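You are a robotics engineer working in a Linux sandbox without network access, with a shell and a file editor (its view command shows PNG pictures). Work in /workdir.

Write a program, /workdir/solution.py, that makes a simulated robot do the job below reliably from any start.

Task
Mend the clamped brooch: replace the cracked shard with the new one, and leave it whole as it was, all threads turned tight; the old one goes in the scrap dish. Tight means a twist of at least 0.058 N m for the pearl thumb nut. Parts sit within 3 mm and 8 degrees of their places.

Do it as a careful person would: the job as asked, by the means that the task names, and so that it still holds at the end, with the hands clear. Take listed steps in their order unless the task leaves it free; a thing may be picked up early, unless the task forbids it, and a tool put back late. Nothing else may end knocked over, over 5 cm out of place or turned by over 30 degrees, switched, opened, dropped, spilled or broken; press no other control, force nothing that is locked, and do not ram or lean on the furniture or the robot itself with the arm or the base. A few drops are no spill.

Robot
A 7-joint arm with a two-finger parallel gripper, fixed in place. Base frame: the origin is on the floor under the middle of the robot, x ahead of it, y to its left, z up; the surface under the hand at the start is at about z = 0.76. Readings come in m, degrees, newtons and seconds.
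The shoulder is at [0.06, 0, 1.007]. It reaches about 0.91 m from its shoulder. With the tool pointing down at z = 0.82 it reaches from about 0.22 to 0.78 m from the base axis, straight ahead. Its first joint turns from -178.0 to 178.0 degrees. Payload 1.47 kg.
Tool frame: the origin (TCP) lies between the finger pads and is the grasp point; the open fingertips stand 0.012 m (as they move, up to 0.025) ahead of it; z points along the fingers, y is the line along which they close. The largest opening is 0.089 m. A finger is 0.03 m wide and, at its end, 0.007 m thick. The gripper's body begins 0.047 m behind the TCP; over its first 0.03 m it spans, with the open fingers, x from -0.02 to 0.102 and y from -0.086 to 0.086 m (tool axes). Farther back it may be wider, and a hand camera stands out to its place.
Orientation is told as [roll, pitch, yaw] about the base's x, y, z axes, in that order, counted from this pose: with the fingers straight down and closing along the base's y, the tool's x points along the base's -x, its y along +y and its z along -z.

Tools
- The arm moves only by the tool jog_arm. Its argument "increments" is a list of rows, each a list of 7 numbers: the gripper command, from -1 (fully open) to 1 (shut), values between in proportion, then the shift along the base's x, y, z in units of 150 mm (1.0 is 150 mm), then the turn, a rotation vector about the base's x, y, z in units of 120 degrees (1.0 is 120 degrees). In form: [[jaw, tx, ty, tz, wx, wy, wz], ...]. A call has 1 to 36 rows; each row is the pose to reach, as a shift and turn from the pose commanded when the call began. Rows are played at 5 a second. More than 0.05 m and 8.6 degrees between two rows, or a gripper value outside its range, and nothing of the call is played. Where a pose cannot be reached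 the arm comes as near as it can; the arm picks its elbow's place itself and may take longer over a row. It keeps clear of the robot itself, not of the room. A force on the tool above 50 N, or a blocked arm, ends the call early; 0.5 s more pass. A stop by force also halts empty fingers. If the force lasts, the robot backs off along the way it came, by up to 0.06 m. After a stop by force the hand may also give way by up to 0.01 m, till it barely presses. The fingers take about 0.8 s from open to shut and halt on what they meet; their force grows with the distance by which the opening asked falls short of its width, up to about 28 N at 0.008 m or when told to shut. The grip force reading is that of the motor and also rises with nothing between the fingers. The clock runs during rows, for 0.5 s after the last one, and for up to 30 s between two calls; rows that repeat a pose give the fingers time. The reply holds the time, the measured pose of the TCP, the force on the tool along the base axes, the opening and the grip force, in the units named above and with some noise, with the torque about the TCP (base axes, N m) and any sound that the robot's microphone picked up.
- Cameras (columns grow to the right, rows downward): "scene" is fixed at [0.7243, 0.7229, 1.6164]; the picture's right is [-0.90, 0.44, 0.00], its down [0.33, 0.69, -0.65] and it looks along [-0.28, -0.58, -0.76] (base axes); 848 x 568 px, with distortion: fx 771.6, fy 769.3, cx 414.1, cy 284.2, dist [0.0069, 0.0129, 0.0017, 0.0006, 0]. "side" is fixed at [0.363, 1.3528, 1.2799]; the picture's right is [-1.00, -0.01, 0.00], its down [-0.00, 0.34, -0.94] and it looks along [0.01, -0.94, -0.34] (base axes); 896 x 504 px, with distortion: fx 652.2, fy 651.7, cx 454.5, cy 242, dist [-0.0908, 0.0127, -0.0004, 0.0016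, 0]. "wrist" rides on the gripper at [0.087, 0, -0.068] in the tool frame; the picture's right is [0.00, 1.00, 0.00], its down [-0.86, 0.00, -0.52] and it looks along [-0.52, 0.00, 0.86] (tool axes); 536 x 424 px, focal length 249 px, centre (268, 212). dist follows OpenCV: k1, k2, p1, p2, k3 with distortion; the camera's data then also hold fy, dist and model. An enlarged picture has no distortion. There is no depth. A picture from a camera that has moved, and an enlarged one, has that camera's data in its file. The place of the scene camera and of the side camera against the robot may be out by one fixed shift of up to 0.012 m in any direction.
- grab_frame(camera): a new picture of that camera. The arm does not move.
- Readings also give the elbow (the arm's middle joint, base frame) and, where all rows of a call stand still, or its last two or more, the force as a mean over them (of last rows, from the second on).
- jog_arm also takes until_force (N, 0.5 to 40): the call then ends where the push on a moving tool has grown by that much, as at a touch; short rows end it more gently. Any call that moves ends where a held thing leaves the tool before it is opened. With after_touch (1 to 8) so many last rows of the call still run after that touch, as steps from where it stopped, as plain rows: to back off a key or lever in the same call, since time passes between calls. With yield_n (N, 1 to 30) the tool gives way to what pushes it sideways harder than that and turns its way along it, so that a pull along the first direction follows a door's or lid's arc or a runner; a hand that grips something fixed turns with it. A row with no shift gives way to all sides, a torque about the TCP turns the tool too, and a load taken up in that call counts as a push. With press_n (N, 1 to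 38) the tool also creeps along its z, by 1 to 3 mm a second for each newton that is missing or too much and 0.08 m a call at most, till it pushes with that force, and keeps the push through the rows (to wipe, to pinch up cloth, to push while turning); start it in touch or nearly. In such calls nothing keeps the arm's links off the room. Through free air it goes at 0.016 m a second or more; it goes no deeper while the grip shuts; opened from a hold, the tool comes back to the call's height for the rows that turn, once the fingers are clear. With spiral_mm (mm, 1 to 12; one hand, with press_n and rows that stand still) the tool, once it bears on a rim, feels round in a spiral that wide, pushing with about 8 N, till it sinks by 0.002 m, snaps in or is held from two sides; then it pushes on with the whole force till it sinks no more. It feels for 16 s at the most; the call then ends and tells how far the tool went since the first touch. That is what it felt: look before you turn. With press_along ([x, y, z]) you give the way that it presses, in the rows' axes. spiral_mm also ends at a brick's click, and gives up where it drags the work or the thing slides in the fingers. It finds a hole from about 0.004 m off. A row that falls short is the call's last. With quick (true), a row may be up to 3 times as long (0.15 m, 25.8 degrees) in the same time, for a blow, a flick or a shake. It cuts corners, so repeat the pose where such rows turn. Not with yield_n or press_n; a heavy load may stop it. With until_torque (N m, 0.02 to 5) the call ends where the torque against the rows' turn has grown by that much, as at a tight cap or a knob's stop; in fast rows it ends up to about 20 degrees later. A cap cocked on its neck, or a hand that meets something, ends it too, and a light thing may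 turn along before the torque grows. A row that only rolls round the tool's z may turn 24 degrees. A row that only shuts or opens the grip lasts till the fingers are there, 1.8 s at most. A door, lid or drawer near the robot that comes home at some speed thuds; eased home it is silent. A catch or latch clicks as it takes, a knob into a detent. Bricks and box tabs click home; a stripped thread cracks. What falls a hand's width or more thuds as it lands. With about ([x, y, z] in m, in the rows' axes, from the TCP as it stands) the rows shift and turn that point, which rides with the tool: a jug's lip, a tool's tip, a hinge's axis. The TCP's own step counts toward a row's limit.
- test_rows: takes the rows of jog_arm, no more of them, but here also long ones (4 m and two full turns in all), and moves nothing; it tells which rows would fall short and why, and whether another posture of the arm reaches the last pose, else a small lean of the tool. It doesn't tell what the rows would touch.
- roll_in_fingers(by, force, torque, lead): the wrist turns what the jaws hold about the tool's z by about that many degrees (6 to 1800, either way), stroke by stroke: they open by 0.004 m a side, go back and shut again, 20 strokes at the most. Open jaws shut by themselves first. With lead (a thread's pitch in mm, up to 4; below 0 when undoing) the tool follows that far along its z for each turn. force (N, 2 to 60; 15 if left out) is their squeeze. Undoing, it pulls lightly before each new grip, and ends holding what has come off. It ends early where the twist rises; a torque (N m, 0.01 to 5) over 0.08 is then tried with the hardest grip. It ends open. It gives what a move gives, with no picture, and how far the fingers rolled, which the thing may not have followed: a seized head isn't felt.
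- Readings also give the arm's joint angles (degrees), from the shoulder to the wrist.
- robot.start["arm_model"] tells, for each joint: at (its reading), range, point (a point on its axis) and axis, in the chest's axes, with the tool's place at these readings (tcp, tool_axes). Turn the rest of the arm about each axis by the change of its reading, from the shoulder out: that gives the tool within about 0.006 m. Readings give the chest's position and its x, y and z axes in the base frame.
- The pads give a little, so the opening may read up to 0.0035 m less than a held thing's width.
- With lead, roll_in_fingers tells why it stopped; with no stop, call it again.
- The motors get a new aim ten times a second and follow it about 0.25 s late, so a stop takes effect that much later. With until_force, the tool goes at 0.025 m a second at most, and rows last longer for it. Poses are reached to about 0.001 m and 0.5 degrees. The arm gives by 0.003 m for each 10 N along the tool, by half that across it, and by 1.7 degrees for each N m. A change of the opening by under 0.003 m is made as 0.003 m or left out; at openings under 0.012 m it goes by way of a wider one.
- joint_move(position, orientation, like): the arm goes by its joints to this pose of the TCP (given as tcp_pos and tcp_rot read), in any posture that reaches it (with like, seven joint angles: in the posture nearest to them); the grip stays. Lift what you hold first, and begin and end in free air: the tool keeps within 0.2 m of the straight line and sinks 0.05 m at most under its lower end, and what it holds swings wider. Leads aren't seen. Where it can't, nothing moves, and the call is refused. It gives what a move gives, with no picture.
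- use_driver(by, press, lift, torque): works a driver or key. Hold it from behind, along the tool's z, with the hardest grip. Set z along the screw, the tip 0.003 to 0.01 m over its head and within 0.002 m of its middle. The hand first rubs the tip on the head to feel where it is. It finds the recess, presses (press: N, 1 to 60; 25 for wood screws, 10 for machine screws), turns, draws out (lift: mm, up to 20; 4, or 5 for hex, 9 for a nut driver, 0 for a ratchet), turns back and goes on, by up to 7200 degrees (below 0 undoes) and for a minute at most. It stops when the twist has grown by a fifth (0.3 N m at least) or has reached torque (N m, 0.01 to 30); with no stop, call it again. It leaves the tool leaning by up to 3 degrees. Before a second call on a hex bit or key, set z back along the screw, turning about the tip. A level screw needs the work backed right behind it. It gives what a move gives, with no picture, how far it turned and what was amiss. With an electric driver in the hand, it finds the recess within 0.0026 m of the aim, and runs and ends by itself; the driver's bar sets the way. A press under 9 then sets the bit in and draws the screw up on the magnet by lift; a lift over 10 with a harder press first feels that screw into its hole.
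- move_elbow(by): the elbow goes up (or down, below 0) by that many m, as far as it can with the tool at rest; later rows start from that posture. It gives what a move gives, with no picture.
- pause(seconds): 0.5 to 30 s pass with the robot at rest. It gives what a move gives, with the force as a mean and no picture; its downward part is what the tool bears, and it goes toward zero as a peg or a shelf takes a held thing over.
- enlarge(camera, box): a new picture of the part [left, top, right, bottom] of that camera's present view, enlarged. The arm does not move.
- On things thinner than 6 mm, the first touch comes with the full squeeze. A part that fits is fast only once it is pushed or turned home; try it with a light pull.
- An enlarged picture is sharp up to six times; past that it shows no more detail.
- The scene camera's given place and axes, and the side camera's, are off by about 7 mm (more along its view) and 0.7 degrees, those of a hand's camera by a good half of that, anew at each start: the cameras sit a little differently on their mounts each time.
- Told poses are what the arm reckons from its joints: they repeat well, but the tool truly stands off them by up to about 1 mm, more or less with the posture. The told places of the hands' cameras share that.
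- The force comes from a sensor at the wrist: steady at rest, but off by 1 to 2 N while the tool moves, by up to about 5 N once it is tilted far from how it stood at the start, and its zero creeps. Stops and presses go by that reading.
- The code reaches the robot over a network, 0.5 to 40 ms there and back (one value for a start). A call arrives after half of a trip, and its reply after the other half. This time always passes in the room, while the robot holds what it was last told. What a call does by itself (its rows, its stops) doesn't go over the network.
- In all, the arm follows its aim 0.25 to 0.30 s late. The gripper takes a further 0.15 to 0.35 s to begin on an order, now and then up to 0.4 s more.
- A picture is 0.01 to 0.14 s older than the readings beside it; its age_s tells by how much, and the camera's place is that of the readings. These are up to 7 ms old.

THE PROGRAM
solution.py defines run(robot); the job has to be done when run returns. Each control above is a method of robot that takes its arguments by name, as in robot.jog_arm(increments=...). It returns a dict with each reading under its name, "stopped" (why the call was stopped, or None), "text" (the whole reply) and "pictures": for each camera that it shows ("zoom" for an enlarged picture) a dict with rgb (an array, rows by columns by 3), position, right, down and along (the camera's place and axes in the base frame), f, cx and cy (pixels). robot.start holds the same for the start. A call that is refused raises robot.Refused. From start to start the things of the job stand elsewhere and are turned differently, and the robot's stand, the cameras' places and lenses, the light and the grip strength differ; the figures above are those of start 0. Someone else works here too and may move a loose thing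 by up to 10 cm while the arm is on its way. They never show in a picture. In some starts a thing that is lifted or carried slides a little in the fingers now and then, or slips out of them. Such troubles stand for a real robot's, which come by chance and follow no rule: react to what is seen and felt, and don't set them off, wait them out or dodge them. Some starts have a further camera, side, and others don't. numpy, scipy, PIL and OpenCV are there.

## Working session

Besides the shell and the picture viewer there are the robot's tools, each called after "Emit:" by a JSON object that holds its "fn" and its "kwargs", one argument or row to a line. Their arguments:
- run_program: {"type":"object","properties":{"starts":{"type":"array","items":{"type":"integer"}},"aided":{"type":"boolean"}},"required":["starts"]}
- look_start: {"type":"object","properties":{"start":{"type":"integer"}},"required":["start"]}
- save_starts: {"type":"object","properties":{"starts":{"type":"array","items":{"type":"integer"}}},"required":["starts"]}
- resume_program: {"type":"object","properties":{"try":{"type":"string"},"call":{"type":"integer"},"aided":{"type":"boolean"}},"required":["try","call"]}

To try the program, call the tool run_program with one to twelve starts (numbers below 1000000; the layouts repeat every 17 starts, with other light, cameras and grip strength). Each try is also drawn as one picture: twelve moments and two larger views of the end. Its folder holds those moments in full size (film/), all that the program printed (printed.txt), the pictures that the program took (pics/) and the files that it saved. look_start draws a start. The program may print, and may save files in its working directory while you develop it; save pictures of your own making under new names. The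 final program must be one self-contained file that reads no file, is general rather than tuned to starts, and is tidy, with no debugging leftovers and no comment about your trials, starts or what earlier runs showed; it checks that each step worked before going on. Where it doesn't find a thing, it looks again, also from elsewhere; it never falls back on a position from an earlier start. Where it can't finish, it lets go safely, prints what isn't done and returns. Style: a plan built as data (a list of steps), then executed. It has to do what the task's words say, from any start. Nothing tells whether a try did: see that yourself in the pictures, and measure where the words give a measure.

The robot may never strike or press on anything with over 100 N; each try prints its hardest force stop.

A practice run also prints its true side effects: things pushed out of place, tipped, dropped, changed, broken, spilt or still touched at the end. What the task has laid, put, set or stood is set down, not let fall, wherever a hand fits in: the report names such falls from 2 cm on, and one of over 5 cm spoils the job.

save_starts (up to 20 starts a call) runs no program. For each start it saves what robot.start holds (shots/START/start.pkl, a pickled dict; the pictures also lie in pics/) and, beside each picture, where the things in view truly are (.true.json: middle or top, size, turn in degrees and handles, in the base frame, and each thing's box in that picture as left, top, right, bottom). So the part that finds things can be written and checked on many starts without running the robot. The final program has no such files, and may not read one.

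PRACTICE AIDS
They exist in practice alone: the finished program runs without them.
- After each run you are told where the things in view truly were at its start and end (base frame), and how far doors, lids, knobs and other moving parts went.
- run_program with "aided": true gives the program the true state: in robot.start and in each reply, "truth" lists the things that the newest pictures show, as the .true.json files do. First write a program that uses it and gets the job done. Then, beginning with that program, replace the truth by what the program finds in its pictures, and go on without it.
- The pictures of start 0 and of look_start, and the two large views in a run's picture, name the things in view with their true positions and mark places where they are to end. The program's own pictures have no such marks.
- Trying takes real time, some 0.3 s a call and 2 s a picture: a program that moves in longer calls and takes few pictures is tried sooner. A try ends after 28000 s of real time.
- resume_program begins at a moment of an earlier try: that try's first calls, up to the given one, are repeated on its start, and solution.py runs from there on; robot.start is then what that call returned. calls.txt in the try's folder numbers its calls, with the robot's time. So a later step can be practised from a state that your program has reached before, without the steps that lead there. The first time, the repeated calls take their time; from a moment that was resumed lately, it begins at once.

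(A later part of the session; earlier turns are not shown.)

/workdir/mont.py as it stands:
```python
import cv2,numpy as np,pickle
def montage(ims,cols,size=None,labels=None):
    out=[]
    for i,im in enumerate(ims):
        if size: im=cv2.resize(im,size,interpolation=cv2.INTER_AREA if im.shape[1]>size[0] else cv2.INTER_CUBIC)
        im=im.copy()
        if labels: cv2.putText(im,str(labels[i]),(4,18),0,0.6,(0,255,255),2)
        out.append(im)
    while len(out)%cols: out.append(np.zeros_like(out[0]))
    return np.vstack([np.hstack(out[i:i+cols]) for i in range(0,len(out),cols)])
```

View /workdir/v/a.png

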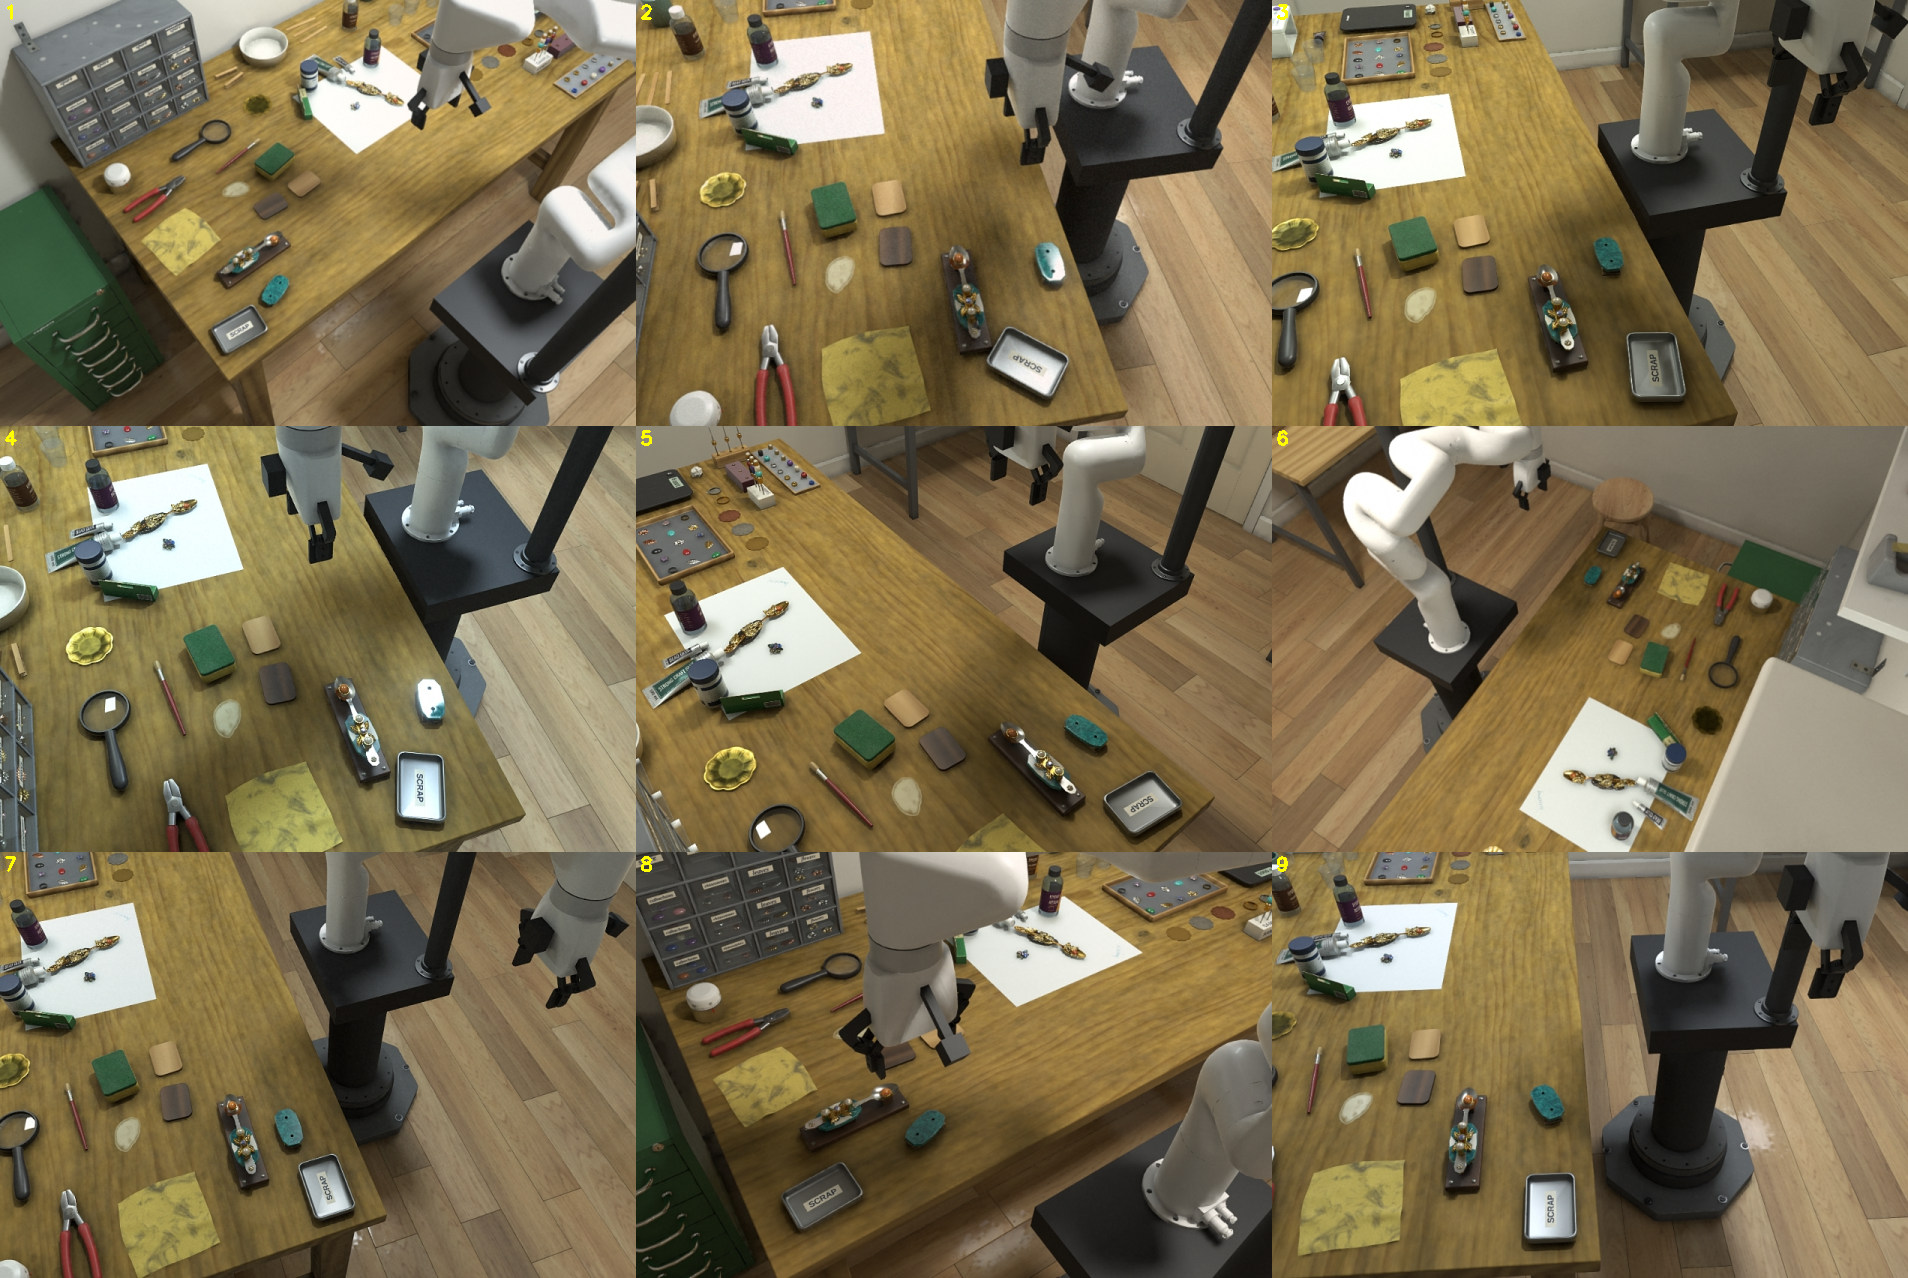

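View /workdir/v/c.png

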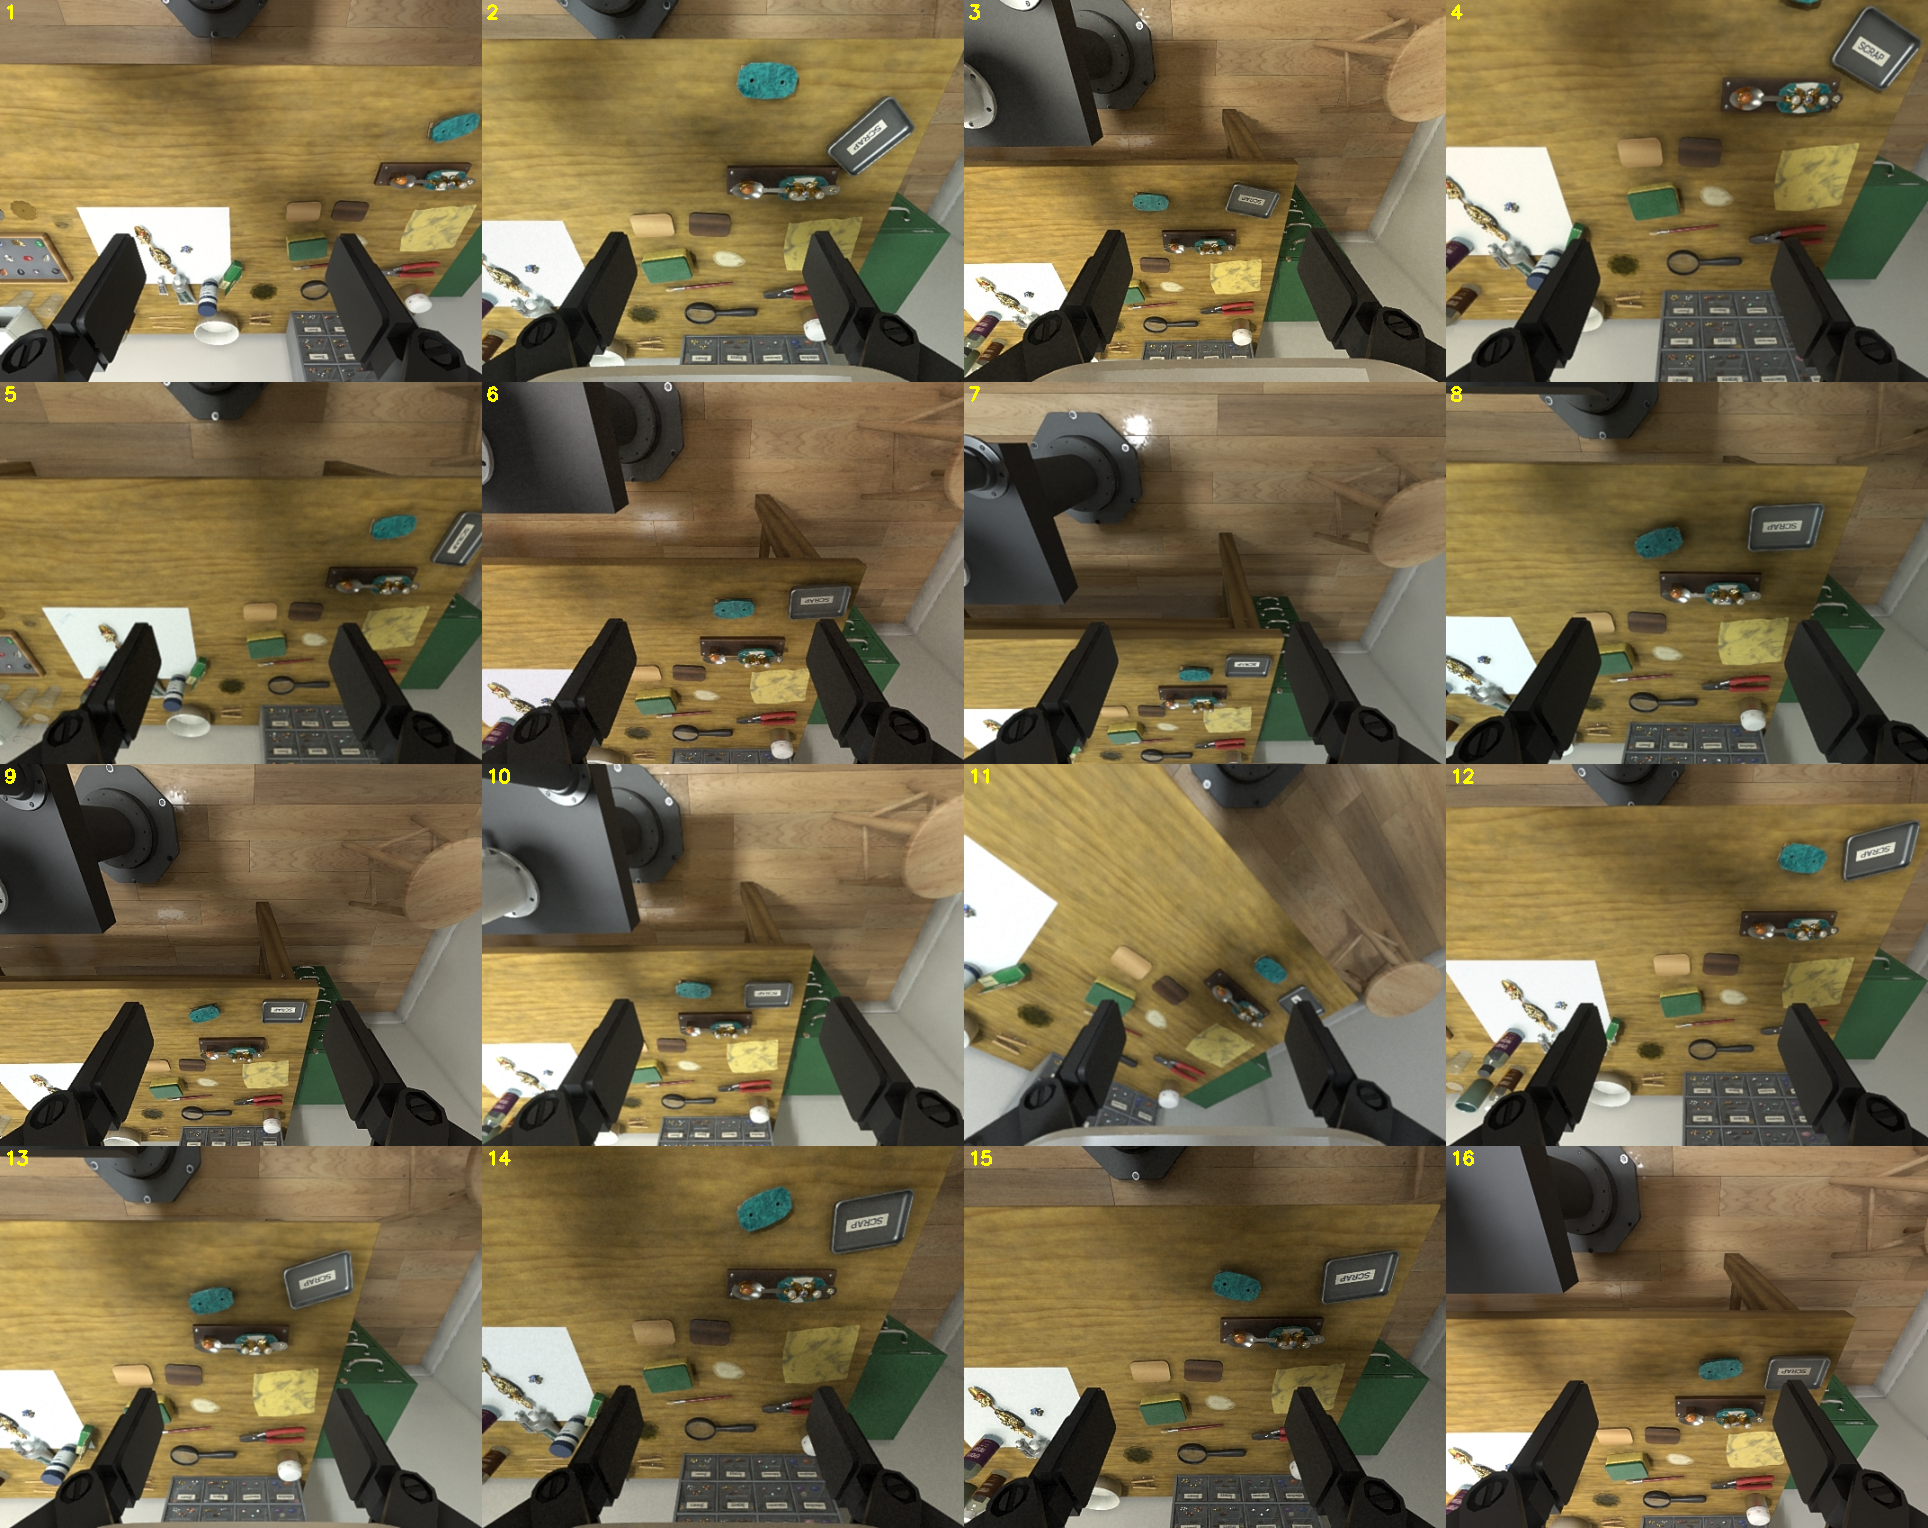

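```bash
cd /workdir; cat > base.py <<'E'
import numpy as np, cv2, pickle, json
from scipy.spatial.transform import Rotation as Rot
R0=np.diag([-1.,1,-1])
def rmat(rpy): return Rot.from_euler('xyz',rpy,degrees=True).as_matrix()@R0
def show(r,tag=''):
    print(tag, r['text'].replace('\n',' | '))
def save(p,name):
    cv2.imwrite(name+'.png',p['rgb'][...,::-1])
    pickle.dump(p,open(name+'.pkl','wb'))
E
cat > ex1.py <<'E'
def run(robot):
    s=robot.start
    T={t['name']:t for t in s['truth']}
    print(s['truth'])
    c=np.array(T['leaf spray']['centre'])
    r=robot.joint_move(position=[c[0],c[1],0.90],orientation=[0,0,0]); show(r)
    r=robot.grab_frame(camera='wrist'); show(r); print(r.keys())
    r=robot.enlarge(camera='wrist',box=[140,100,400,300]); show(r); print({k:v for k,v in r['pictures']['zoom'].items() if k!='rgb'},r['pictures']['zoom']['rgb'].shape)
    r=robot.joint_move(position=[c[0],c[1],0.85],orientation=[0,0,0]); show(r)
    r=robot.enlarge(camera='wrist',box=[140,130,400,300]); show(r)
    r=robot.enlarge(camera='wrist',box=[220,170,320,250]); show(r);print({k:v for k,v in r['pictures']['zoom'].items() if k!='rgb'},r['pictures']['zoom']['rgb'].shape)
    r=robot.enlarge(camera='side',box=[370,270,470,370]); show(r)
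    r=robot.joint_move(position=[c[0],c[1],0.87],orientation=[0,0,-90]); show(r)
    r=robot.enlarge(camera='wrist',box=[170,100,370,300]); show(r)
    r=robot.joint_move(position=[c[0]-0.02,c[1]-0.02,0.86],orientation=[0,-35,0]); show(r)
    r=robot.grab_frame(camera='wrist'); show(r)
    r=robot.enlarge(camera='wrist',box=[140,100,400,300]); show(r)
    r=robot.jog_arm(increments=[[-1,0,0,0.2,0,0,0]]); show(r); print(r.keys(), r['pictures'].keys())
    n=np.array(T['new shard']['centre'])
    r=robot.joint_move(position=[n[0],n[1],0.84],orientation=[0,0,0]); show(r)
    r=robot.enlarge(camera='wrist',box=[170,100,370,300]); show(r)
E
cat base.py ex1.py > solution.py
```

```text
(no output)
```

Emit:
{"fn": "run_program", "kwargs": {
  "starts": [0],
  "aided": true
}}

```text
start 0: the program ran to its end; ended at 12 s after 15 calls; force stops 0; side effects: none; picture: runs/002_start0/film.png
truly, at the start (base frame, m): new shard middle [0.352, 0.211, 0.774], turned -79.0 degrees; jewelled spoon middle [0.45, 0.335, 0.798], turned -90.0 degrees; leaf spray middle [0.45, 0.363, 0.806], turned -90.0 degrees; pearl thumb nut middle [0.45, 0.383, 0.811], turned -90.0 degrees; pearl thumb nut middle [0.45, 0.343, 0.811], turned -90.0 degrees; cracked shard middle [0.45, 0.363, 0.793], turned -90.0 degrees; scrap dish top [0.341, 0.446, 0.764], turned -87.0 degrees; wood blank middle [0.55, 0.1, 0.763], turned -87.0 degrees; shard rest middle [0.352, 0.211, 0.765], turned -83.0 degrees; wood blank middle [0.55, 0.21, 0.763], turned -94.0 degrees; sponge middle [0.65, 0.12, 0.776]
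truly, at the end (base frame, m): new shard middle [0.352, 0.211, 0.774], turned -79.0 degrees; jewelled spoon middle [0.45, 0.335, 0.798], turned -90.0 degrees; leaf spray middle [0.45, 0.363, 0.806], turned -90.0 degrees; pearl thumb nut middle [0.45, 0.383, 0.811], turned -90.0 degrees; pearl thumb nut middle [0.45, 0.343, 0.811], turned -90.0 degrees; cracked shard middle [0.45, 0.363, 0.793], turned -90.0 degrees; scrap dish top [0.341, 0.446, 0.764], turned -87.0 degrees; shard rest middle [0.352, 0.211, 0.765], turned -83.0 degrees; wood blank middle [0.55, 0.21, 0.763], turned -94.0 degrees; wood blank middle [0.55, 0.1, 0.763], turned -87.0 degrees; scrap dish middle [0.341, 0.446, 0.768], turned -87.0 degrees; sponge middle [0.65, 0.12, 0.776]; polishing cloth middle [0.61, 0.44, 0.761], its own corners [[0.532, 0.503, 0.761], [0.546, 0.365, 0.761], [0.684, 0.381, 0.761], [0.668, 0.518, 0.761]], 96% lying open; glue brush middle [0.735, 0.18, 0.765], turned -82.0 degrees
truly, parts that move: dial turns from 0 (shut) to 355 (open) degrees: 0 at the start, 0 to 0 on the way, 0 at the end
5, 48.8, -134.0] | elbow: [0.18, 0.0901, 1.264] | chest position: [-0.0, -0.0, 1.0069] | chest axes: [[1.0, 0.0, 0.0], [0.0, 1.0, 0.0], [0.0, 0.0, 1.0]]
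 2.06 times; it has an f, cx and cy of its own
 5.30 times; it has an f, cx and cy of its own
{'position': array([0.3638, 0.3637, 0.9181]), 'right': array([1.e-03, 1.e+00, 9.e-04]), 'down': array([ 0.8559, -0.0013,  0.5172]), 'along': array([ 5.172e-01,  2.000e-04, -8.560e-01]), 'f': 1319.9, 'cx': 257.4, 'cy': 222.6, 'age_s': 0.028} (424, 536, 3)
 5.02 times; it has an f, cx and cy of its own
 time: 7.1 | tcp_pos: [0.45, 0.3629, 0.8703] | tcp_rot: [0.0, 0.1, -89.9] | force: [0.0, 0.1, -0.1] | wrist_torque: [-0.02, -0.01, -0.01] | width: 0.0888 | finger_force: 0.1 | joint angles: [61.6, 19.0, -20.3, 110.4, 8.4, 51.9, -52.9] | elbow: [0.1438, 0.116, 1.2679] | chest position: [-0.0, -0.0, 1.0069] | chest axes: [[1.0, 0.0, 0.0], [0.0, 1.0, 0.0], [0.0, 0.0, 1.0]]
 2.12 times; it has an f, cx and cy of its own
 time: 9.2 | tcp_pos: [0.4295, 0.3431, 0.8606] | tcp_rot: [-0.2, -35.1, 0.1] | force: [0.2, 0.2, 0.2] | wrist_torque: [-0.01, 0.01, -0.05] | width: 0.0888 | finger_force: 0.0 | joint angles: [69.9, 7.4, -22.2, 134.8, -60.5, 26.4, -78.9] | elbow: [0.108, 0.074, 1.291] | chest position: [-0.0, -0.0, 1.0069] | chest axes: [[1.0, 0.0, 0.0], [0.0, 1.0, 0.0], [0.0, 0.0, 1.0]]
 taken
 2.06 times; it has an f, cx and cy of its own
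 time: 10.1 | tcp_pos: [0.4302, 0.3423, 0.8908] | tcp_rot: [-0.2, -35.0, 0.1] | force: [0.0, 0.1, -0.1] | wrist_torque: [-0.01, -0.04, -0.04] | width: 0.0888 | finger_force: 0.0 | joint angles: [69.6, 3.0, -21.1, 134.6, -56.1, 30.1, -84.7] | elbow: [0.1, 0.054, 1.297] | joints allow a turn about the tool's z of: [260.0, -90.0] | chest position: [-0.0, -0.0, 1.0069] | chest axes: [[1.0, 0.0, 0.0], [0.0, 1.0, 0.0], [0.0, 0.0, 1.0]]
dict_keys(['stopped', 'text', 'time', 'tcp_pos', 'tcp_rot', 'force', 'wrist_torque', 'width', 'finger_force', 'joint angles', 'elbow', "joints allow a turn about the tool's z of", 'chest position', 'chest axes', 'truth', 'pictures']) dict_keys([])
 time: 11.9 | tcp_pos: [0.3519, 0.2111, 0.8404] | tcp_rot: [0.1, -0.2, 0.2] | force: [0.4, 0.2, 0.0] | wrist_torque: [-0.03, 0.05, 0.0] | width: 0.0888 | finger_force: 0.0 | joint angles: [64.5, -9.9, -29.2, 149.7, -7.7, 39.0, -138.5] | elbow: [0.0809, -0.0161, 1.3041] | chest position: [-0.0, -0.0, 1.0069] | chest axes: [[1.0, 0.0, 0.0], [0.0, 1.0, 0.0], [0.0, 0.0, 1.0]]
 2.12 times; it has an f, cx and cy of its own
```

```bash
cd /workdir; ls runs/002_start0 runs/002_start0/pics runs/002_start0/film; cat runs/002_start0/calls.txt | cut -c1-200; python3 -c "
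from mont import *
import glob
f=sorted(glob.glob('runs/002_start0/pics/*zoom*.png'))
print(f)
cv2.imwrite('v/a.png',montage([cv2.imread(x) for x in f],3,(640,506)))
"
```

```text
runs/002_start0:
calls.txt
film
film.png
pics
printed.txt
solution.py

runs/002_start0/film:
00_0s.png
01_0s.png
02_0s.png
03_7s.png
04_7s.png
05_7s.png
06_7s.png
07_7s.png
08_7s.png
09_12s.png
10_12s.png
11_12s.png

runs/002_start0/pics:
000_scene.json
000_scene.png
000_side.json
000_side.png
000_wrist.json
000_wrist.png
002_wrist.json
002_wrist.png
003_zoom.json
003_zoom.png
005_zoom.json
005_zoom.png
006_zoom.json
006_zoom.png
007_zoom.json
007_zoom.png
010_zoom.json
010_zoom.png
012_wrist.json
012_wrist.png
013_zoom.json
013_zoom.png
016_zoom.json
016_zoom.png
1 2.8 s joint_move
2 2.9 s grab_frame
3 2.9 s enlarge
4 4.6 s joint_move
5 4.7 s enlarge
6 4.7 s enlarge
7 4.7 s enlarge
8 7.1 s joint_move
9 7.1 s enlarge
10 9.2 s joint_move
11 9.2 s grab_frame
12 9.3 s enlarge
13 10.1 s jog_arm
14 11.9 s joint_move
15 11.9 s enlarge
['runs/002_start0/pics/003_zoom.png', 'runs/002_start0/pics/005_zoom.png', 'runs/002_start0/pics/006_zoom.png', 'runs/002_start0/pics/007_zoom.png', 'runs/002_start0/pics/010_zoom.png', 'runs/002_start0/pics/013_zoom.png', 'runs/002_start0/pics/016_zoom.png']
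```

View /workdir/v/a.png

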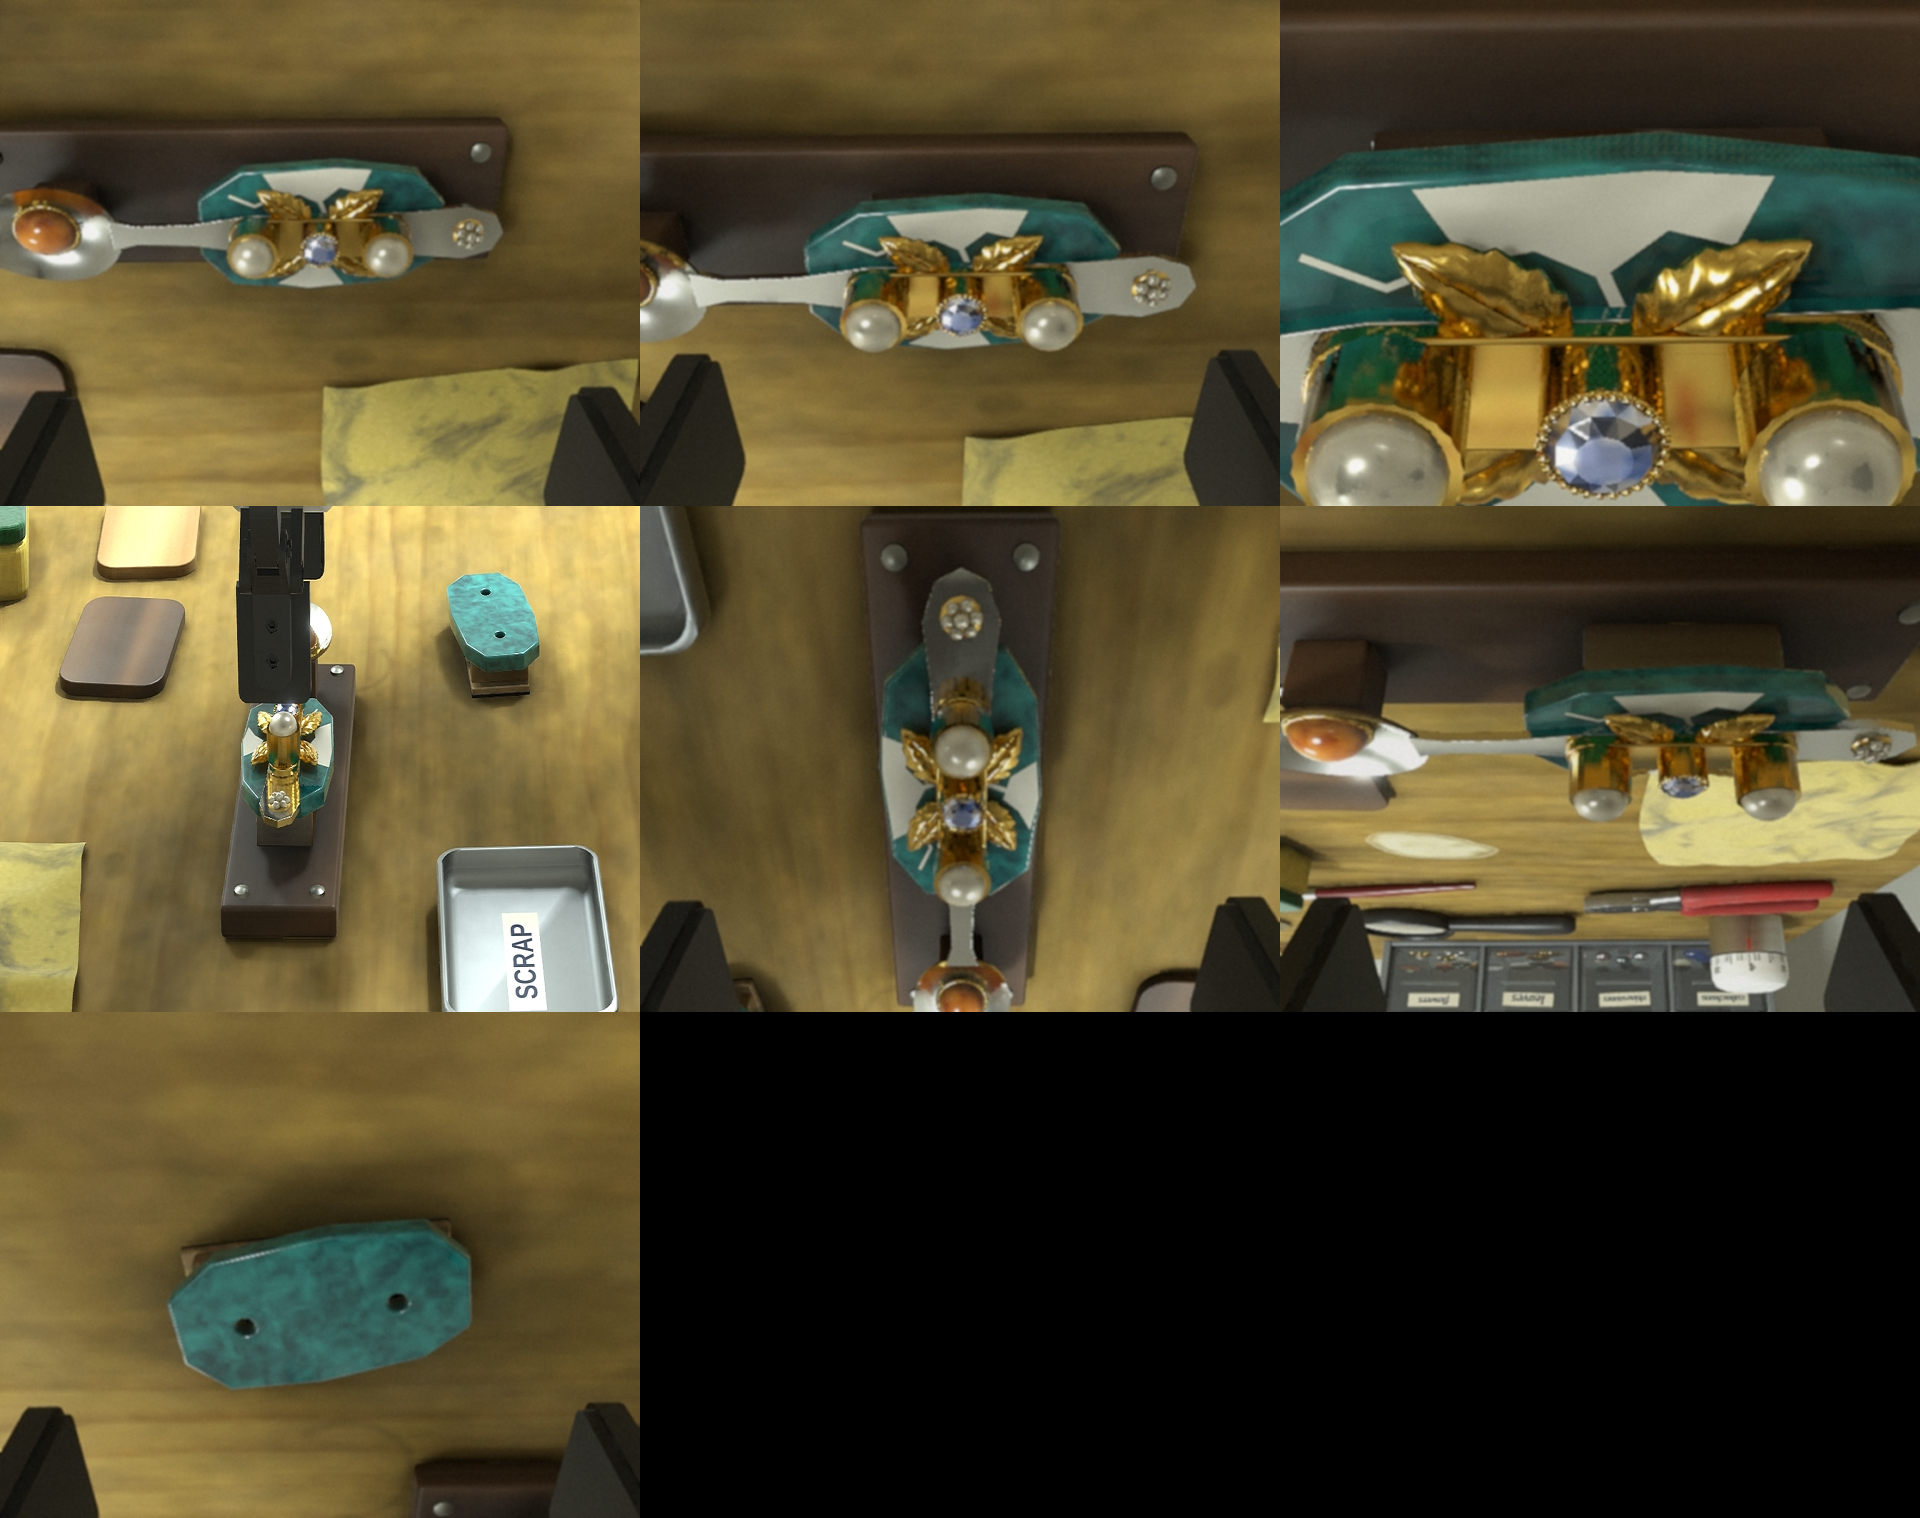

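```bash
cd /workdir; cat > base.py <<'E'
import numpy as np, cv2, pickle, json, math
from scipy.spatial.transform import Rotation as Rot
R0=np.diag([-1.,1,-1])
def rmat(rpy): return Rot.from_euler('xyz',rpy,degrees=True).as_matrix()@R0
def brief(r):
    t=[x for x in r['text'].split('\n') if not x.startswith(('chest','elbow','joints allow'))]
    return ' | '.join(t)
def show(r,tag=''):
    print(tag, brief(r))
def save(p,name):
    cv2.imwrite(name+'.png',p['rgb'][...,::-1])
    pickle.dump(p,open(name+'.pkl','wb'))
class A:
    def __init__(s,robot,jaw=-1):
        s.rb=robot; s.r=robot.start; s.jaw=jaw
    @property
    def p(s): return np.array(s.r['tcp_pos'])
    @property
    def R(s): return rmat(s.r['tcp_rot'])
    def do(s,name,**k):
        r=getattr(s.rb,name)(**k)
        if 'tcp_pos' in r: s.r=r
        return r
    def rel(s,d,w=(0,0,0),step=0.04,hold=0,**k):
        d=np.array(d,float);w=np.array(w,float)
        n=max(1,math.ceil(np.linalg.norm(d)/step),math.ceil(np.linalg.norm(w)/8))
        rows=[[s.jaw,*(d*i/n/0.15),*(w*i/n/120)] for i in range(1,n+1)]
        rows+=[rows[-1]]*hold
        return s.do('jog_arm',increments=[[float(x) for x in r] for r in rows],**k)
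    def to(s,p,rpy=None,**k):
        w=(0,0,0) if rpy is None else Rot.from_matrix(rmat(rpy)@s.R.T).as_rotvec(degrees=True)
        return s.rel(np.array(p)-s.p,w,**k)
    def grip(s,w,n=2):
        s.jaw=float(np.clip(1-2*w/0.089,-1,1))
        return s.do('jog_arm',increments=[[s.jaw,0,0,0,0,0,0]]*n)
    def zoom(s,box,name=None,cam='wrist'):
        r=s.rb.enlarge(camera=cam,box=box)
        if name: save(r['pictures']['zoom'],name)
        return r
def tr(r,*names):
    for t in r.get('truth',[]):
        if not names or any(n in t['name'] for n in names): print('    T',t['name'],t.get('centre',t.get('top')),t.get('yaw'),t.get('tilt'),t.get('foot_top_z'))
E
cat > ex1.py <<'E'
def run(robot):
    a=A(robot)
    show(a.do('joint_move',position=[0.38,0.08,0.85],orientation=[0,0,-90]))
    for w in [0.089,0.06,0.045,0.03,0.023,0.015,0.008,0.0]:
        show(a.grip(w),f'grip {w}')
        a.to([0.38,0.08,0.795],[0,0,-90])
        show(a.rel([0,0,-0.03],step=0.001,until_force=3),'touch')
        show(a.do('pause',seconds=0.5))
        show(a.rel([0,0,0.01]))
    a.to([0.38,0.08,0.85])
    for d in [[0.0003,0,0],[0.0003,0,0],[0,0.0003,0],[0,0.0003,0],[0,0,0.0003],[0,0,-0.0003],[0.02,0,0],[0,0,0],[-0.02,0,0],[0,0,0]]:
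        r=a.rel(d); print(d,r['tcp_pos'],r['tcp_rot'])
E
cat base.py ex1.py > solution.py
```

```text
(no output)
```

Emit:
{"fn": "run_program", "kwargs": {
  "starts": [0],
  "aided": true
}}

```text
start 0: the program ran to its end; ended at 70 s after 52 calls; force stops 0; side effects: none; picture: runs/003_start0/film.png
truly, at the start (base frame, m): new shard middle [0.352, 0.211, 0.774], turned -79.0 degrees; jewelled spoon middle [0.45, 0.335, 0.798], turned -90.0 degrees; leaf spray middle [0.45, 0.363, 0.806], turned -90.0 degrees; pearl thumb nut middle [0.45, 0.383, 0.811], turned -90.0 degrees; pearl thumb nut middle [0.45, 0.343, 0.811], turned -90.0 degrees; cracked shard middle [0.45, 0.363, 0.793], turned -90.0 degrees; scrap dish top [0.341, 0.446, 0.764], turned -87.0 degrees; wood blank middle [0.55, 0.1, 0.763], turned -87.0 degrees; shard rest middle [0.352, 0.211, 0.765], turned -83.0 degrees; wood blank middle [0.55, 0.21, 0.763], turned -94.0 degrees; sponge middle [0.65, 0.12, 0.776]
truly, at the end (base frame, m): new shard middle [0.352, 0.211, 0.774], turned -79.0 degrees; jewelled spoon middle [0.45, 0.335, 0.798], turned -90.0 degrees; leaf spray middle [0.45, 0.363, 0.806], turned -90.0 degrees; pearl thumb nut middle [0.45, 0.383, 0.811], turned -90.0 degrees; pearl thumb nut middle [0.45, 0.343, 0.811], turned -90.0 degrees; cracked shard middle [0.45, 0.363, 0.793], turned -90.0 degrees; scrap dish top [0.341, 0.446, 0.764], turned -87.0 degrees; shard rest middle [0.352, 0.211, 0.765], turned -83.0 degrees; wood blank middle [0.55, 0.1, 0.763], turned -87.0 degrees; wood blank middle [0.55, 0.21, 0.763], turned -94.0 degrees; sponge middle [0.65, 0.12, 0.776]; cement box flap middle [0.72, -0.054, 0.771], turned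 to -0.0 degrees (shut 0.0, open 150.0); glue brush middle [0.735, 0.18, 0.765], turned -82.0 degrees; scrap dish middle [0.341, 0.446, 0.768], turned -87.0 degrees; cement box middle [0.767, -0.078, 0.783], turned -27.0 degrees; polishing cloth middle [0.61, 0.44, 0.761], its own corners [[0.532, 0.503, 0.761], [0.546, 0.365, 0.761], [0.684, 0.381, 0.761], [0.668, 0.518, 0.761]], 96% lying open
truly, parts that move: cement box flap turns from 0 (shut) to 150 (open) degrees: -0 at the start, -0 to -0 on the way, -0 at the end
wrist_torque: [-0.02, 0.03, 0.0] | width: 0.008 | finger_force: 0.1 | joint angles: [20.7, -4.1, -7.0, 157.4, -0.6, 26.7, -75.6] | stopped in row 13: the force on the tool changed by as much as was asked; the commanded pose now lies on the row's line, as far along as the tool got
 time: 53.3 | tcp_pos: [0.3797, 0.0803, 0.7851] | tcp_rot: [0.0, 0.2, -90.1] | force: [0.3, 0.1, 0.0] | mean force: [0.17, 0.03, 0.3] | wrist_torque: [0.0, 0.04, 0.0] | width: 0.008 | finger_force: 0.1 | joint angles: [20.8, -4.3, -7.0, 157.6, -0.6, 26.7, -75.5]
 time: 54.1 | tcp_pos: [0.3802, 0.08, 0.7956] | tcp_rot: [0.0, 0.2, -90.1] | force: [0.3, -0.2, -0.1] | wrist_torque: [0.04, 0.04, -0.01] | width: 0.008 | finger_force: 0.1 | joint angles: [20.6, -6.4, -7.0, 157.3, -1.1, 29.0, -75.3]
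grip 0.0 time: 55.5 | tcp_pos: [0.3802, 0.08, 0.7954] | tcp_rot: [0.0, 0.2, -89.6] | force: [0.3, 0.0, 0.1] | mean force: [0.37, -0.04, 0.03] | wrist_torque: [0.01, 0.05, -0.01] | width: 0.0 | finger_force: 22.2 | joint angles: [20.6, -6.3, -7.0, 157.3, -1.1, 29.0, -75.8]
touch time: 59.2 | tcp_pos: [0.3801, 0.08, 0.7845] | tcp_rot: [0.0, 0.2, -90.1] | force: [0.4, 0.1, 0.6] | wrist_torque: [0.0, 0.04, 0.0] | width: 0.0 | finger_force: 22.2 | joint angles: [20.7, -4.1, -7.0, 157.6, -0.6, 26.5, -75.6] | stopped in row 12: the force on the tool changed by as much as was asked; the commanded pose now lies on the row's line, as far along as the tool got
 time: 60.2 | tcp_pos: [0.3801, 0.0801, 0.7845] | tcp_rot: [0.0, 0.2, -90.1] | force: [0.1, 0.1, 0.6] | mean force: [0.32, 0.04, 0.47] | wrist_torque: [-0.01, 0.03, 0.0] | width: 0.0 | finger_force: 22.6 | joint angles: [20.7, -4.1, -7.0, 157.6, -0.6, 26.5, -75.6]
 time: 61.0 | tcp_pos: [0.3798, 0.08, 0.7942] | tcp_rot: [0.0, 0.2, -90.1] | force: [0.0, 0.1, -0.1] | wrist_torque: [-0.01, 0.0, -0.01] | width: 0.0 | finger_force: 22.9 | joint angles: [20.6, -6.2, -6.9, 157.4, -1.1, 28.6, -75.3]
[0.0003, 0, 0] [0.3801, 0.08, 0.8498] [0.0, 0.2, -90.1]
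[0.0003, 0, 0] [0.3809, 0.0793, 0.8497] [0.0, 0.2, -90.1]
[0, 0.0003, 0] [0.3809, 0.0794, 0.8497] [0.0, 0.2, -90.1]
[0, 0.0003, 0] [0.3815, 0.0804, 0.8498] [0.0, 0.2, -90.1]
[0, 0, 0.0003] [0.3805, 0.0812, 0.8507] [0.0, 0.2, -90.1]
[0, 0, -0.0003] [0.3806, 0.0811, 0.8508] [0.0, 0.2, -90.1]
[0.02, 0, 0] [0.4011, 0.0806, 0.8496] [-0.1, 0.2, -90.1]
[0, 0, 0] [0.4007, 0.0805, 0.8501] [0.0, 0.2, -90.1]
[-0.02, 0, 0] [0.3812, 0.0805, 0.8503] [0.0, 0.2, -90.1]
[0, 0, 0] [0.3814, 0.0805, 0.8504] [0.0, 0.2, -90.1]
```

```bash
cd /workdir; d=$(ls -d runs/* | tail -1); cat $d/printed.txt | sed 's/| joint angles[^|]*//; s/wrist_torque[^|]*|//' | cut -c1-260
```

```text
 time: 2.1 | tcp_pos: [0.3803, 0.08, 0.8498] | tcp_rot: [0.1, 0.0, -90.2] | force: [0.2, 0.2, 0.2] |  width: 0.0888 | finger_force: 0.1 
grip 0.089 time: 3.1 | tcp_pos: [0.3802, 0.0799, 0.85] | tcp_rot: [0.1, 0.0, -90.1] | force: [0.2, 0.2, 0.2] | mean force: [0.18, 0.18, 0.14] |  width: 0.0888 | finger_force: 0.1 
touch time: 9.7 | tcp_pos: [0.3794, 0.0798, 0.7723] | tcp_rot: [0.0, 0.0, -90.1] | force: [0.2, 0.1, 0.5] |  width: 0.0888 | finger_force: 0.5 | stopped in row 25: the force on the tool changed by as much as was asked; the commanded pose now lies on the row's 
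 time: 10.7 | tcp_pos: [0.3794, 0.0798, 0.7723] | tcp_rot: [0.1, 0.0, -90.1] | force: [0.1, 0.0, 0.3] | mean force: [0.15, 0.03, 0.37] |  width: 0.0888 | finger_force: 0.3 
 time: 11.4 | tcp_pos: [0.379, 0.0798, 0.7822] | tcp_rot: [0.1, 0.0, -90.1] | force: [0.3, -0.1, -0.2] |  width: 0.0888 | finger_force: 0.0 
grip 0.06 time: 13.0 | tcp_pos: [0.379, 0.0798, 0.7822] | tcp_rot: [0.1, 0.0, -90.1] | force: [0.2, -0.1, -0.1] | mean force: [0.27, -0.06, -0.21] |  width: 0.0601 | finger_force: 0.1 
touch time: 17.8 | tcp_pos: [0.3814, 0.0803, 0.7812] | tcp_rot: [-0.3, 0.2, -89.6] | force: [-0.5, 0.2, 1.0] |  width: 0.0601 | finger_force: 0.1 | stopped in row 17: the force on the tool changed by as much as was asked; the commanded pose now lies on the row
 time: 18.8 | tcp_pos: [0.3807, 0.0807, 0.7811] | tcp_rot: [-0.3, 0.2, -89.6] | force: [0.4, 0.1, 0.2] | mean force: [-0.04, 0.1, 0.58] |  width: 0.0601 | finger_force: 0.1 
 time: 19.6 | tcp_pos: [0.3811, 0.0804, 0.7913] | tcp_rot: [-0.3, 0.2, -89.6] | force: [0.3, -0.4, 0.1] |  width: 0.0601 | finger_force: 0.1 
grip 0.045 time: 21.0 | tcp_pos: [0.3812, 0.0802, 0.7914] | tcp_rot: [-0.3, 0.2, -89.6] | force: [0.2, -0.2, -0.2] | mean force: [0.25, -0.22, -0.1] |  width: 0.0447 | finger_force: 0.0 
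touch time: 24.9 | tcp_pos: [0.3797, 0.0798, 0.7835] | tcp_rot: [0.1, 0.0, -90.1] | force: [0.3, 0.1, 0.8] |  width: 0.0447 | finger_force: 0.0 | stopped in row 13: the force on the tool changed by as much as was asked; the commanded pose now lies on the row's
 time: 26.0 | tcp_pos: [0.3798, 0.0799, 0.7835] | tcp_rot: [0.1, 0.0, -90.1] | force: [0.3, 0.2, 0.4] | mean force: [0.26, 0.17, 0.5] |  width: 0.0447 | finger_force: 0.0 
 time: 26.7 | tcp_pos: [0.3799, 0.0797, 0.794] | tcp_rot: [0.2, 0.0, -90.1] | force: [0.3, 0.1, 0.1] |  width: 0.0447 | finger_force: 0.0 
grip 0.03 time: 28.1 | tcp_pos: [0.3799, 0.0797, 0.794] | tcp_rot: [0.2, 0.0, -90.1] | force: [0.2, 0.0, -0.1] | mean force: [0.28, 0.06, -0.06] |  width: 0.03 | finger_force: 0.1 
touch time: 31.8 | tcp_pos: [0.3793, 0.0806, 0.7849] | tcp_rot: [0.2, 0.0, -90.1] | force: [0.4, 0.0, 0.8] |  width: 0.03 | finger_force: 0.0 | stopped in row 12: the force on the tool changed by as much as was asked; the commanded pose now lies on the row's l
 time: 32.8 | tcp_pos: [0.3793, 0.0806, 0.7849] | tcp_rot: [0.2, 0.0, -90.1] | force: [0.5, 0.0, 0.7] | mean force: [0.47, 0.03, 0.66] |  width: 0.03 | finger_force: 0.0 
 time: 33.7 | tcp_pos: [0.3803, 0.0803, 0.7952] | tcp_rot: [-0.2, -0.2, -90.1] | force: [0.6, -0.2, 0.3] |  width: 0.03 | finger_force: 0.1 
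grip 0.023 time: 35.1 | tcp_pos: [0.3799, 0.0804, 0.7951] | tcp_rot: [-0.3, -0.2, -90.1] | force: [0.4, -0.3, -0.1] | mean force: [0.4, -0.29, -0.02] |  width: 0.0229 | finger_force: 0.0 
touch time: 38.7 | tcp_pos: [0.3797, 0.0803, 0.7854] | tcp_rot: [0.3, 0.0, -90.1] | force: [-0.1, -0.2, 0.5] |  width: 0.0229 | finger_force: 0.2 | stopped in row 12: the force on the tool changed by as much as was asked; the commanded pose now lies on the row
 time: 39.8 | tcp_pos: [0.3798, 0.0803, 0.7854] | tcp_rot: [0.4, 0.0, -90.1] | force: [0.0, -0.2, 0.3] | mean force: [-0.07, -0.13, 0.32] |  width: 0.0229 | finger_force: 0.0 
 time: 40.5 | tcp_pos: [0.3796, 0.0805, 0.7958] | tcp_rot: [0.4, 0.0, -90.1] | force: [0.5, 0.2, 0.0] |  width: 0.0229 | finger_force: 0.1 
grip 0.015 time: 41.7 | tcp_pos: [0.3797, 0.0805, 0.7958] | tcp_rot: [0.4, 0.0, -90.1] | force: [0.5, 0.1, 0.0] | mean force: [0.56, 0.16, -0.01] |  width: 0.0147 | finger_force: 0.1 
touch time: 45.2 | tcp_pos: [0.3806, 0.0796, 0.7853] | tcp_rot: [0.0, 0.2, -90.1] | force: [0.4, 0.3, 0.0] |  width: 0.0147 | finger_force: 0.0 | stopped in row 11: the force on the tool changed by as much as was asked; the commanded pose now lies on the row's
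 time: 46.3 | tcp_pos: [0.3807, 0.0796, 0.7853] | tcp_rot: [0.0, 0.2, -90.1] | force: [0.4, 0.2, -0.2] | mean force: [0.35, 0.26, -0.13] |  width: 0.0147 | finger_force: 0.0 
 time: 47.0 | tcp_pos: [0.3799, 0.0795, 0.7948] | tcp_rot: [0.0, 0.2, -90.1] | force: [0.1, 0.2, -0.1] |  width: 0.0147 | finger_force: 0.1 
grip 0.008 time: 48.4 | tcp_pos: [0.3799, 0.0795, 0.795] | tcp_rot: [-0.3, -0.2, -90.1] | force: [0.2, 0.0, -0.2] | mean force: [0.25, -0.01, -0.18] |  width: 0.008 | finger_force: 0.1 
touch time: 52.3 | tcp_pos: [0.3808, 0.0798, 0.7852] | tcp_rot: [-0.1, 0.2, -90.1] | force: [0.0, 0.1, 0.7] |  width: 0.008 | finger_force: 0.1 | stopped in row 13: the force on the tool changed by as much as was asked; the commanded pose now lies on the row's
 time: 53.3 | tcp_pos: [0.3797, 0.0803, 0.7851] | tcp_rot: [0.0, 0.2, -90.1] | force: [0.3, 0.1, 0.0] | mean force: [0.17, 0.03, 0.3] |  width: 0.008 | finger_force: 0.1 
 time: 54.1 | tcp_pos: [0.3802, 0.08, 0.7956] | tcp_rot: [0.0, 0.2, -90.1] | force: [0.3, -0.2, -0.1] |  width: 0.008 | finger_force: 0.1 
grip 0.0 time: 55.5 | tcp_pos: [0.3802, 0.08, 0.7954] | tcp_rot: [0.0, 0.2, -89.6] | force: [0.3, 0.0, 0.1] | mean force: [0.37, -0.04, 0.03] |  width: 0.0 | finger_force: 22.2 
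touch time: 59.2 | tcp_pos: [0.3801, 0.08, 0.7845] | tcp_rot: [0.0, 0.2, -90.1] | force: [0.4, 0.1, 0.6] |  width: 0.0 | finger_force: 22.2 | stopped in row 12: the force on the tool changed by as much as was asked; the commanded pose now lies on the row's lin
 time: 60.2 | tcp_pos: [0.3801, 0.0801, 0.7845] | tcp_rot: [0.0, 0.2, -90.1] | force: [0.1, 0.1, 0.6] | mean force: [0.32, 0.04, 0.47] |  width: 0.0 | finger_force: 22.6 
 time: 61.0 | tcp_pos: [0.3798, 0.08, 0.7942] | tcp_rot: [0.0, 0.2, -90.1] | force: [0.0, 0.1, -0.1] |  width: 0.0 | finger_force: 22.9 
[0.0003, 0, 0] [0.3801, 0.08, 0.8498] [0.0, 0.2, -90.1]
[0.0003, 0, 0] [0.3809, 0.0793, 0.8497] [0.0, 0.2, -90.1]
[0, 0.0003, 0] [0.3809, 0.0794, 0.8497] [0.0, 0.2, -90.1]
[0, 0.0003, 0] [0.3815, 0.0804, 0.8498] [0.0, 0.2, -90.1]
[0, 0, 0.0003] [0.3805, 0.0812, 0.8507] [0.0, 0.2, -90.1]
[0, 0, -0.0003] [0.3806, 0.0811, 0.8508] [0.0, 0.2, -90.1]
[0.02, 0, 0] [0.4011, 0.0806, 0.8496] [-0.1, 0.2, -90.1]
[0, 0, 0] [0.4007, 0.0805, 0.8501] [0.0, 0.2, -90.1]
[-0.02, 0, 0] [0.3812, 0.0805, 0.8503] [0.0, 0.2, -90.1]
[0, 0, 0] [0.3814, 0.0805, 0.8504] [0.0, 0.2, -90.1]
```

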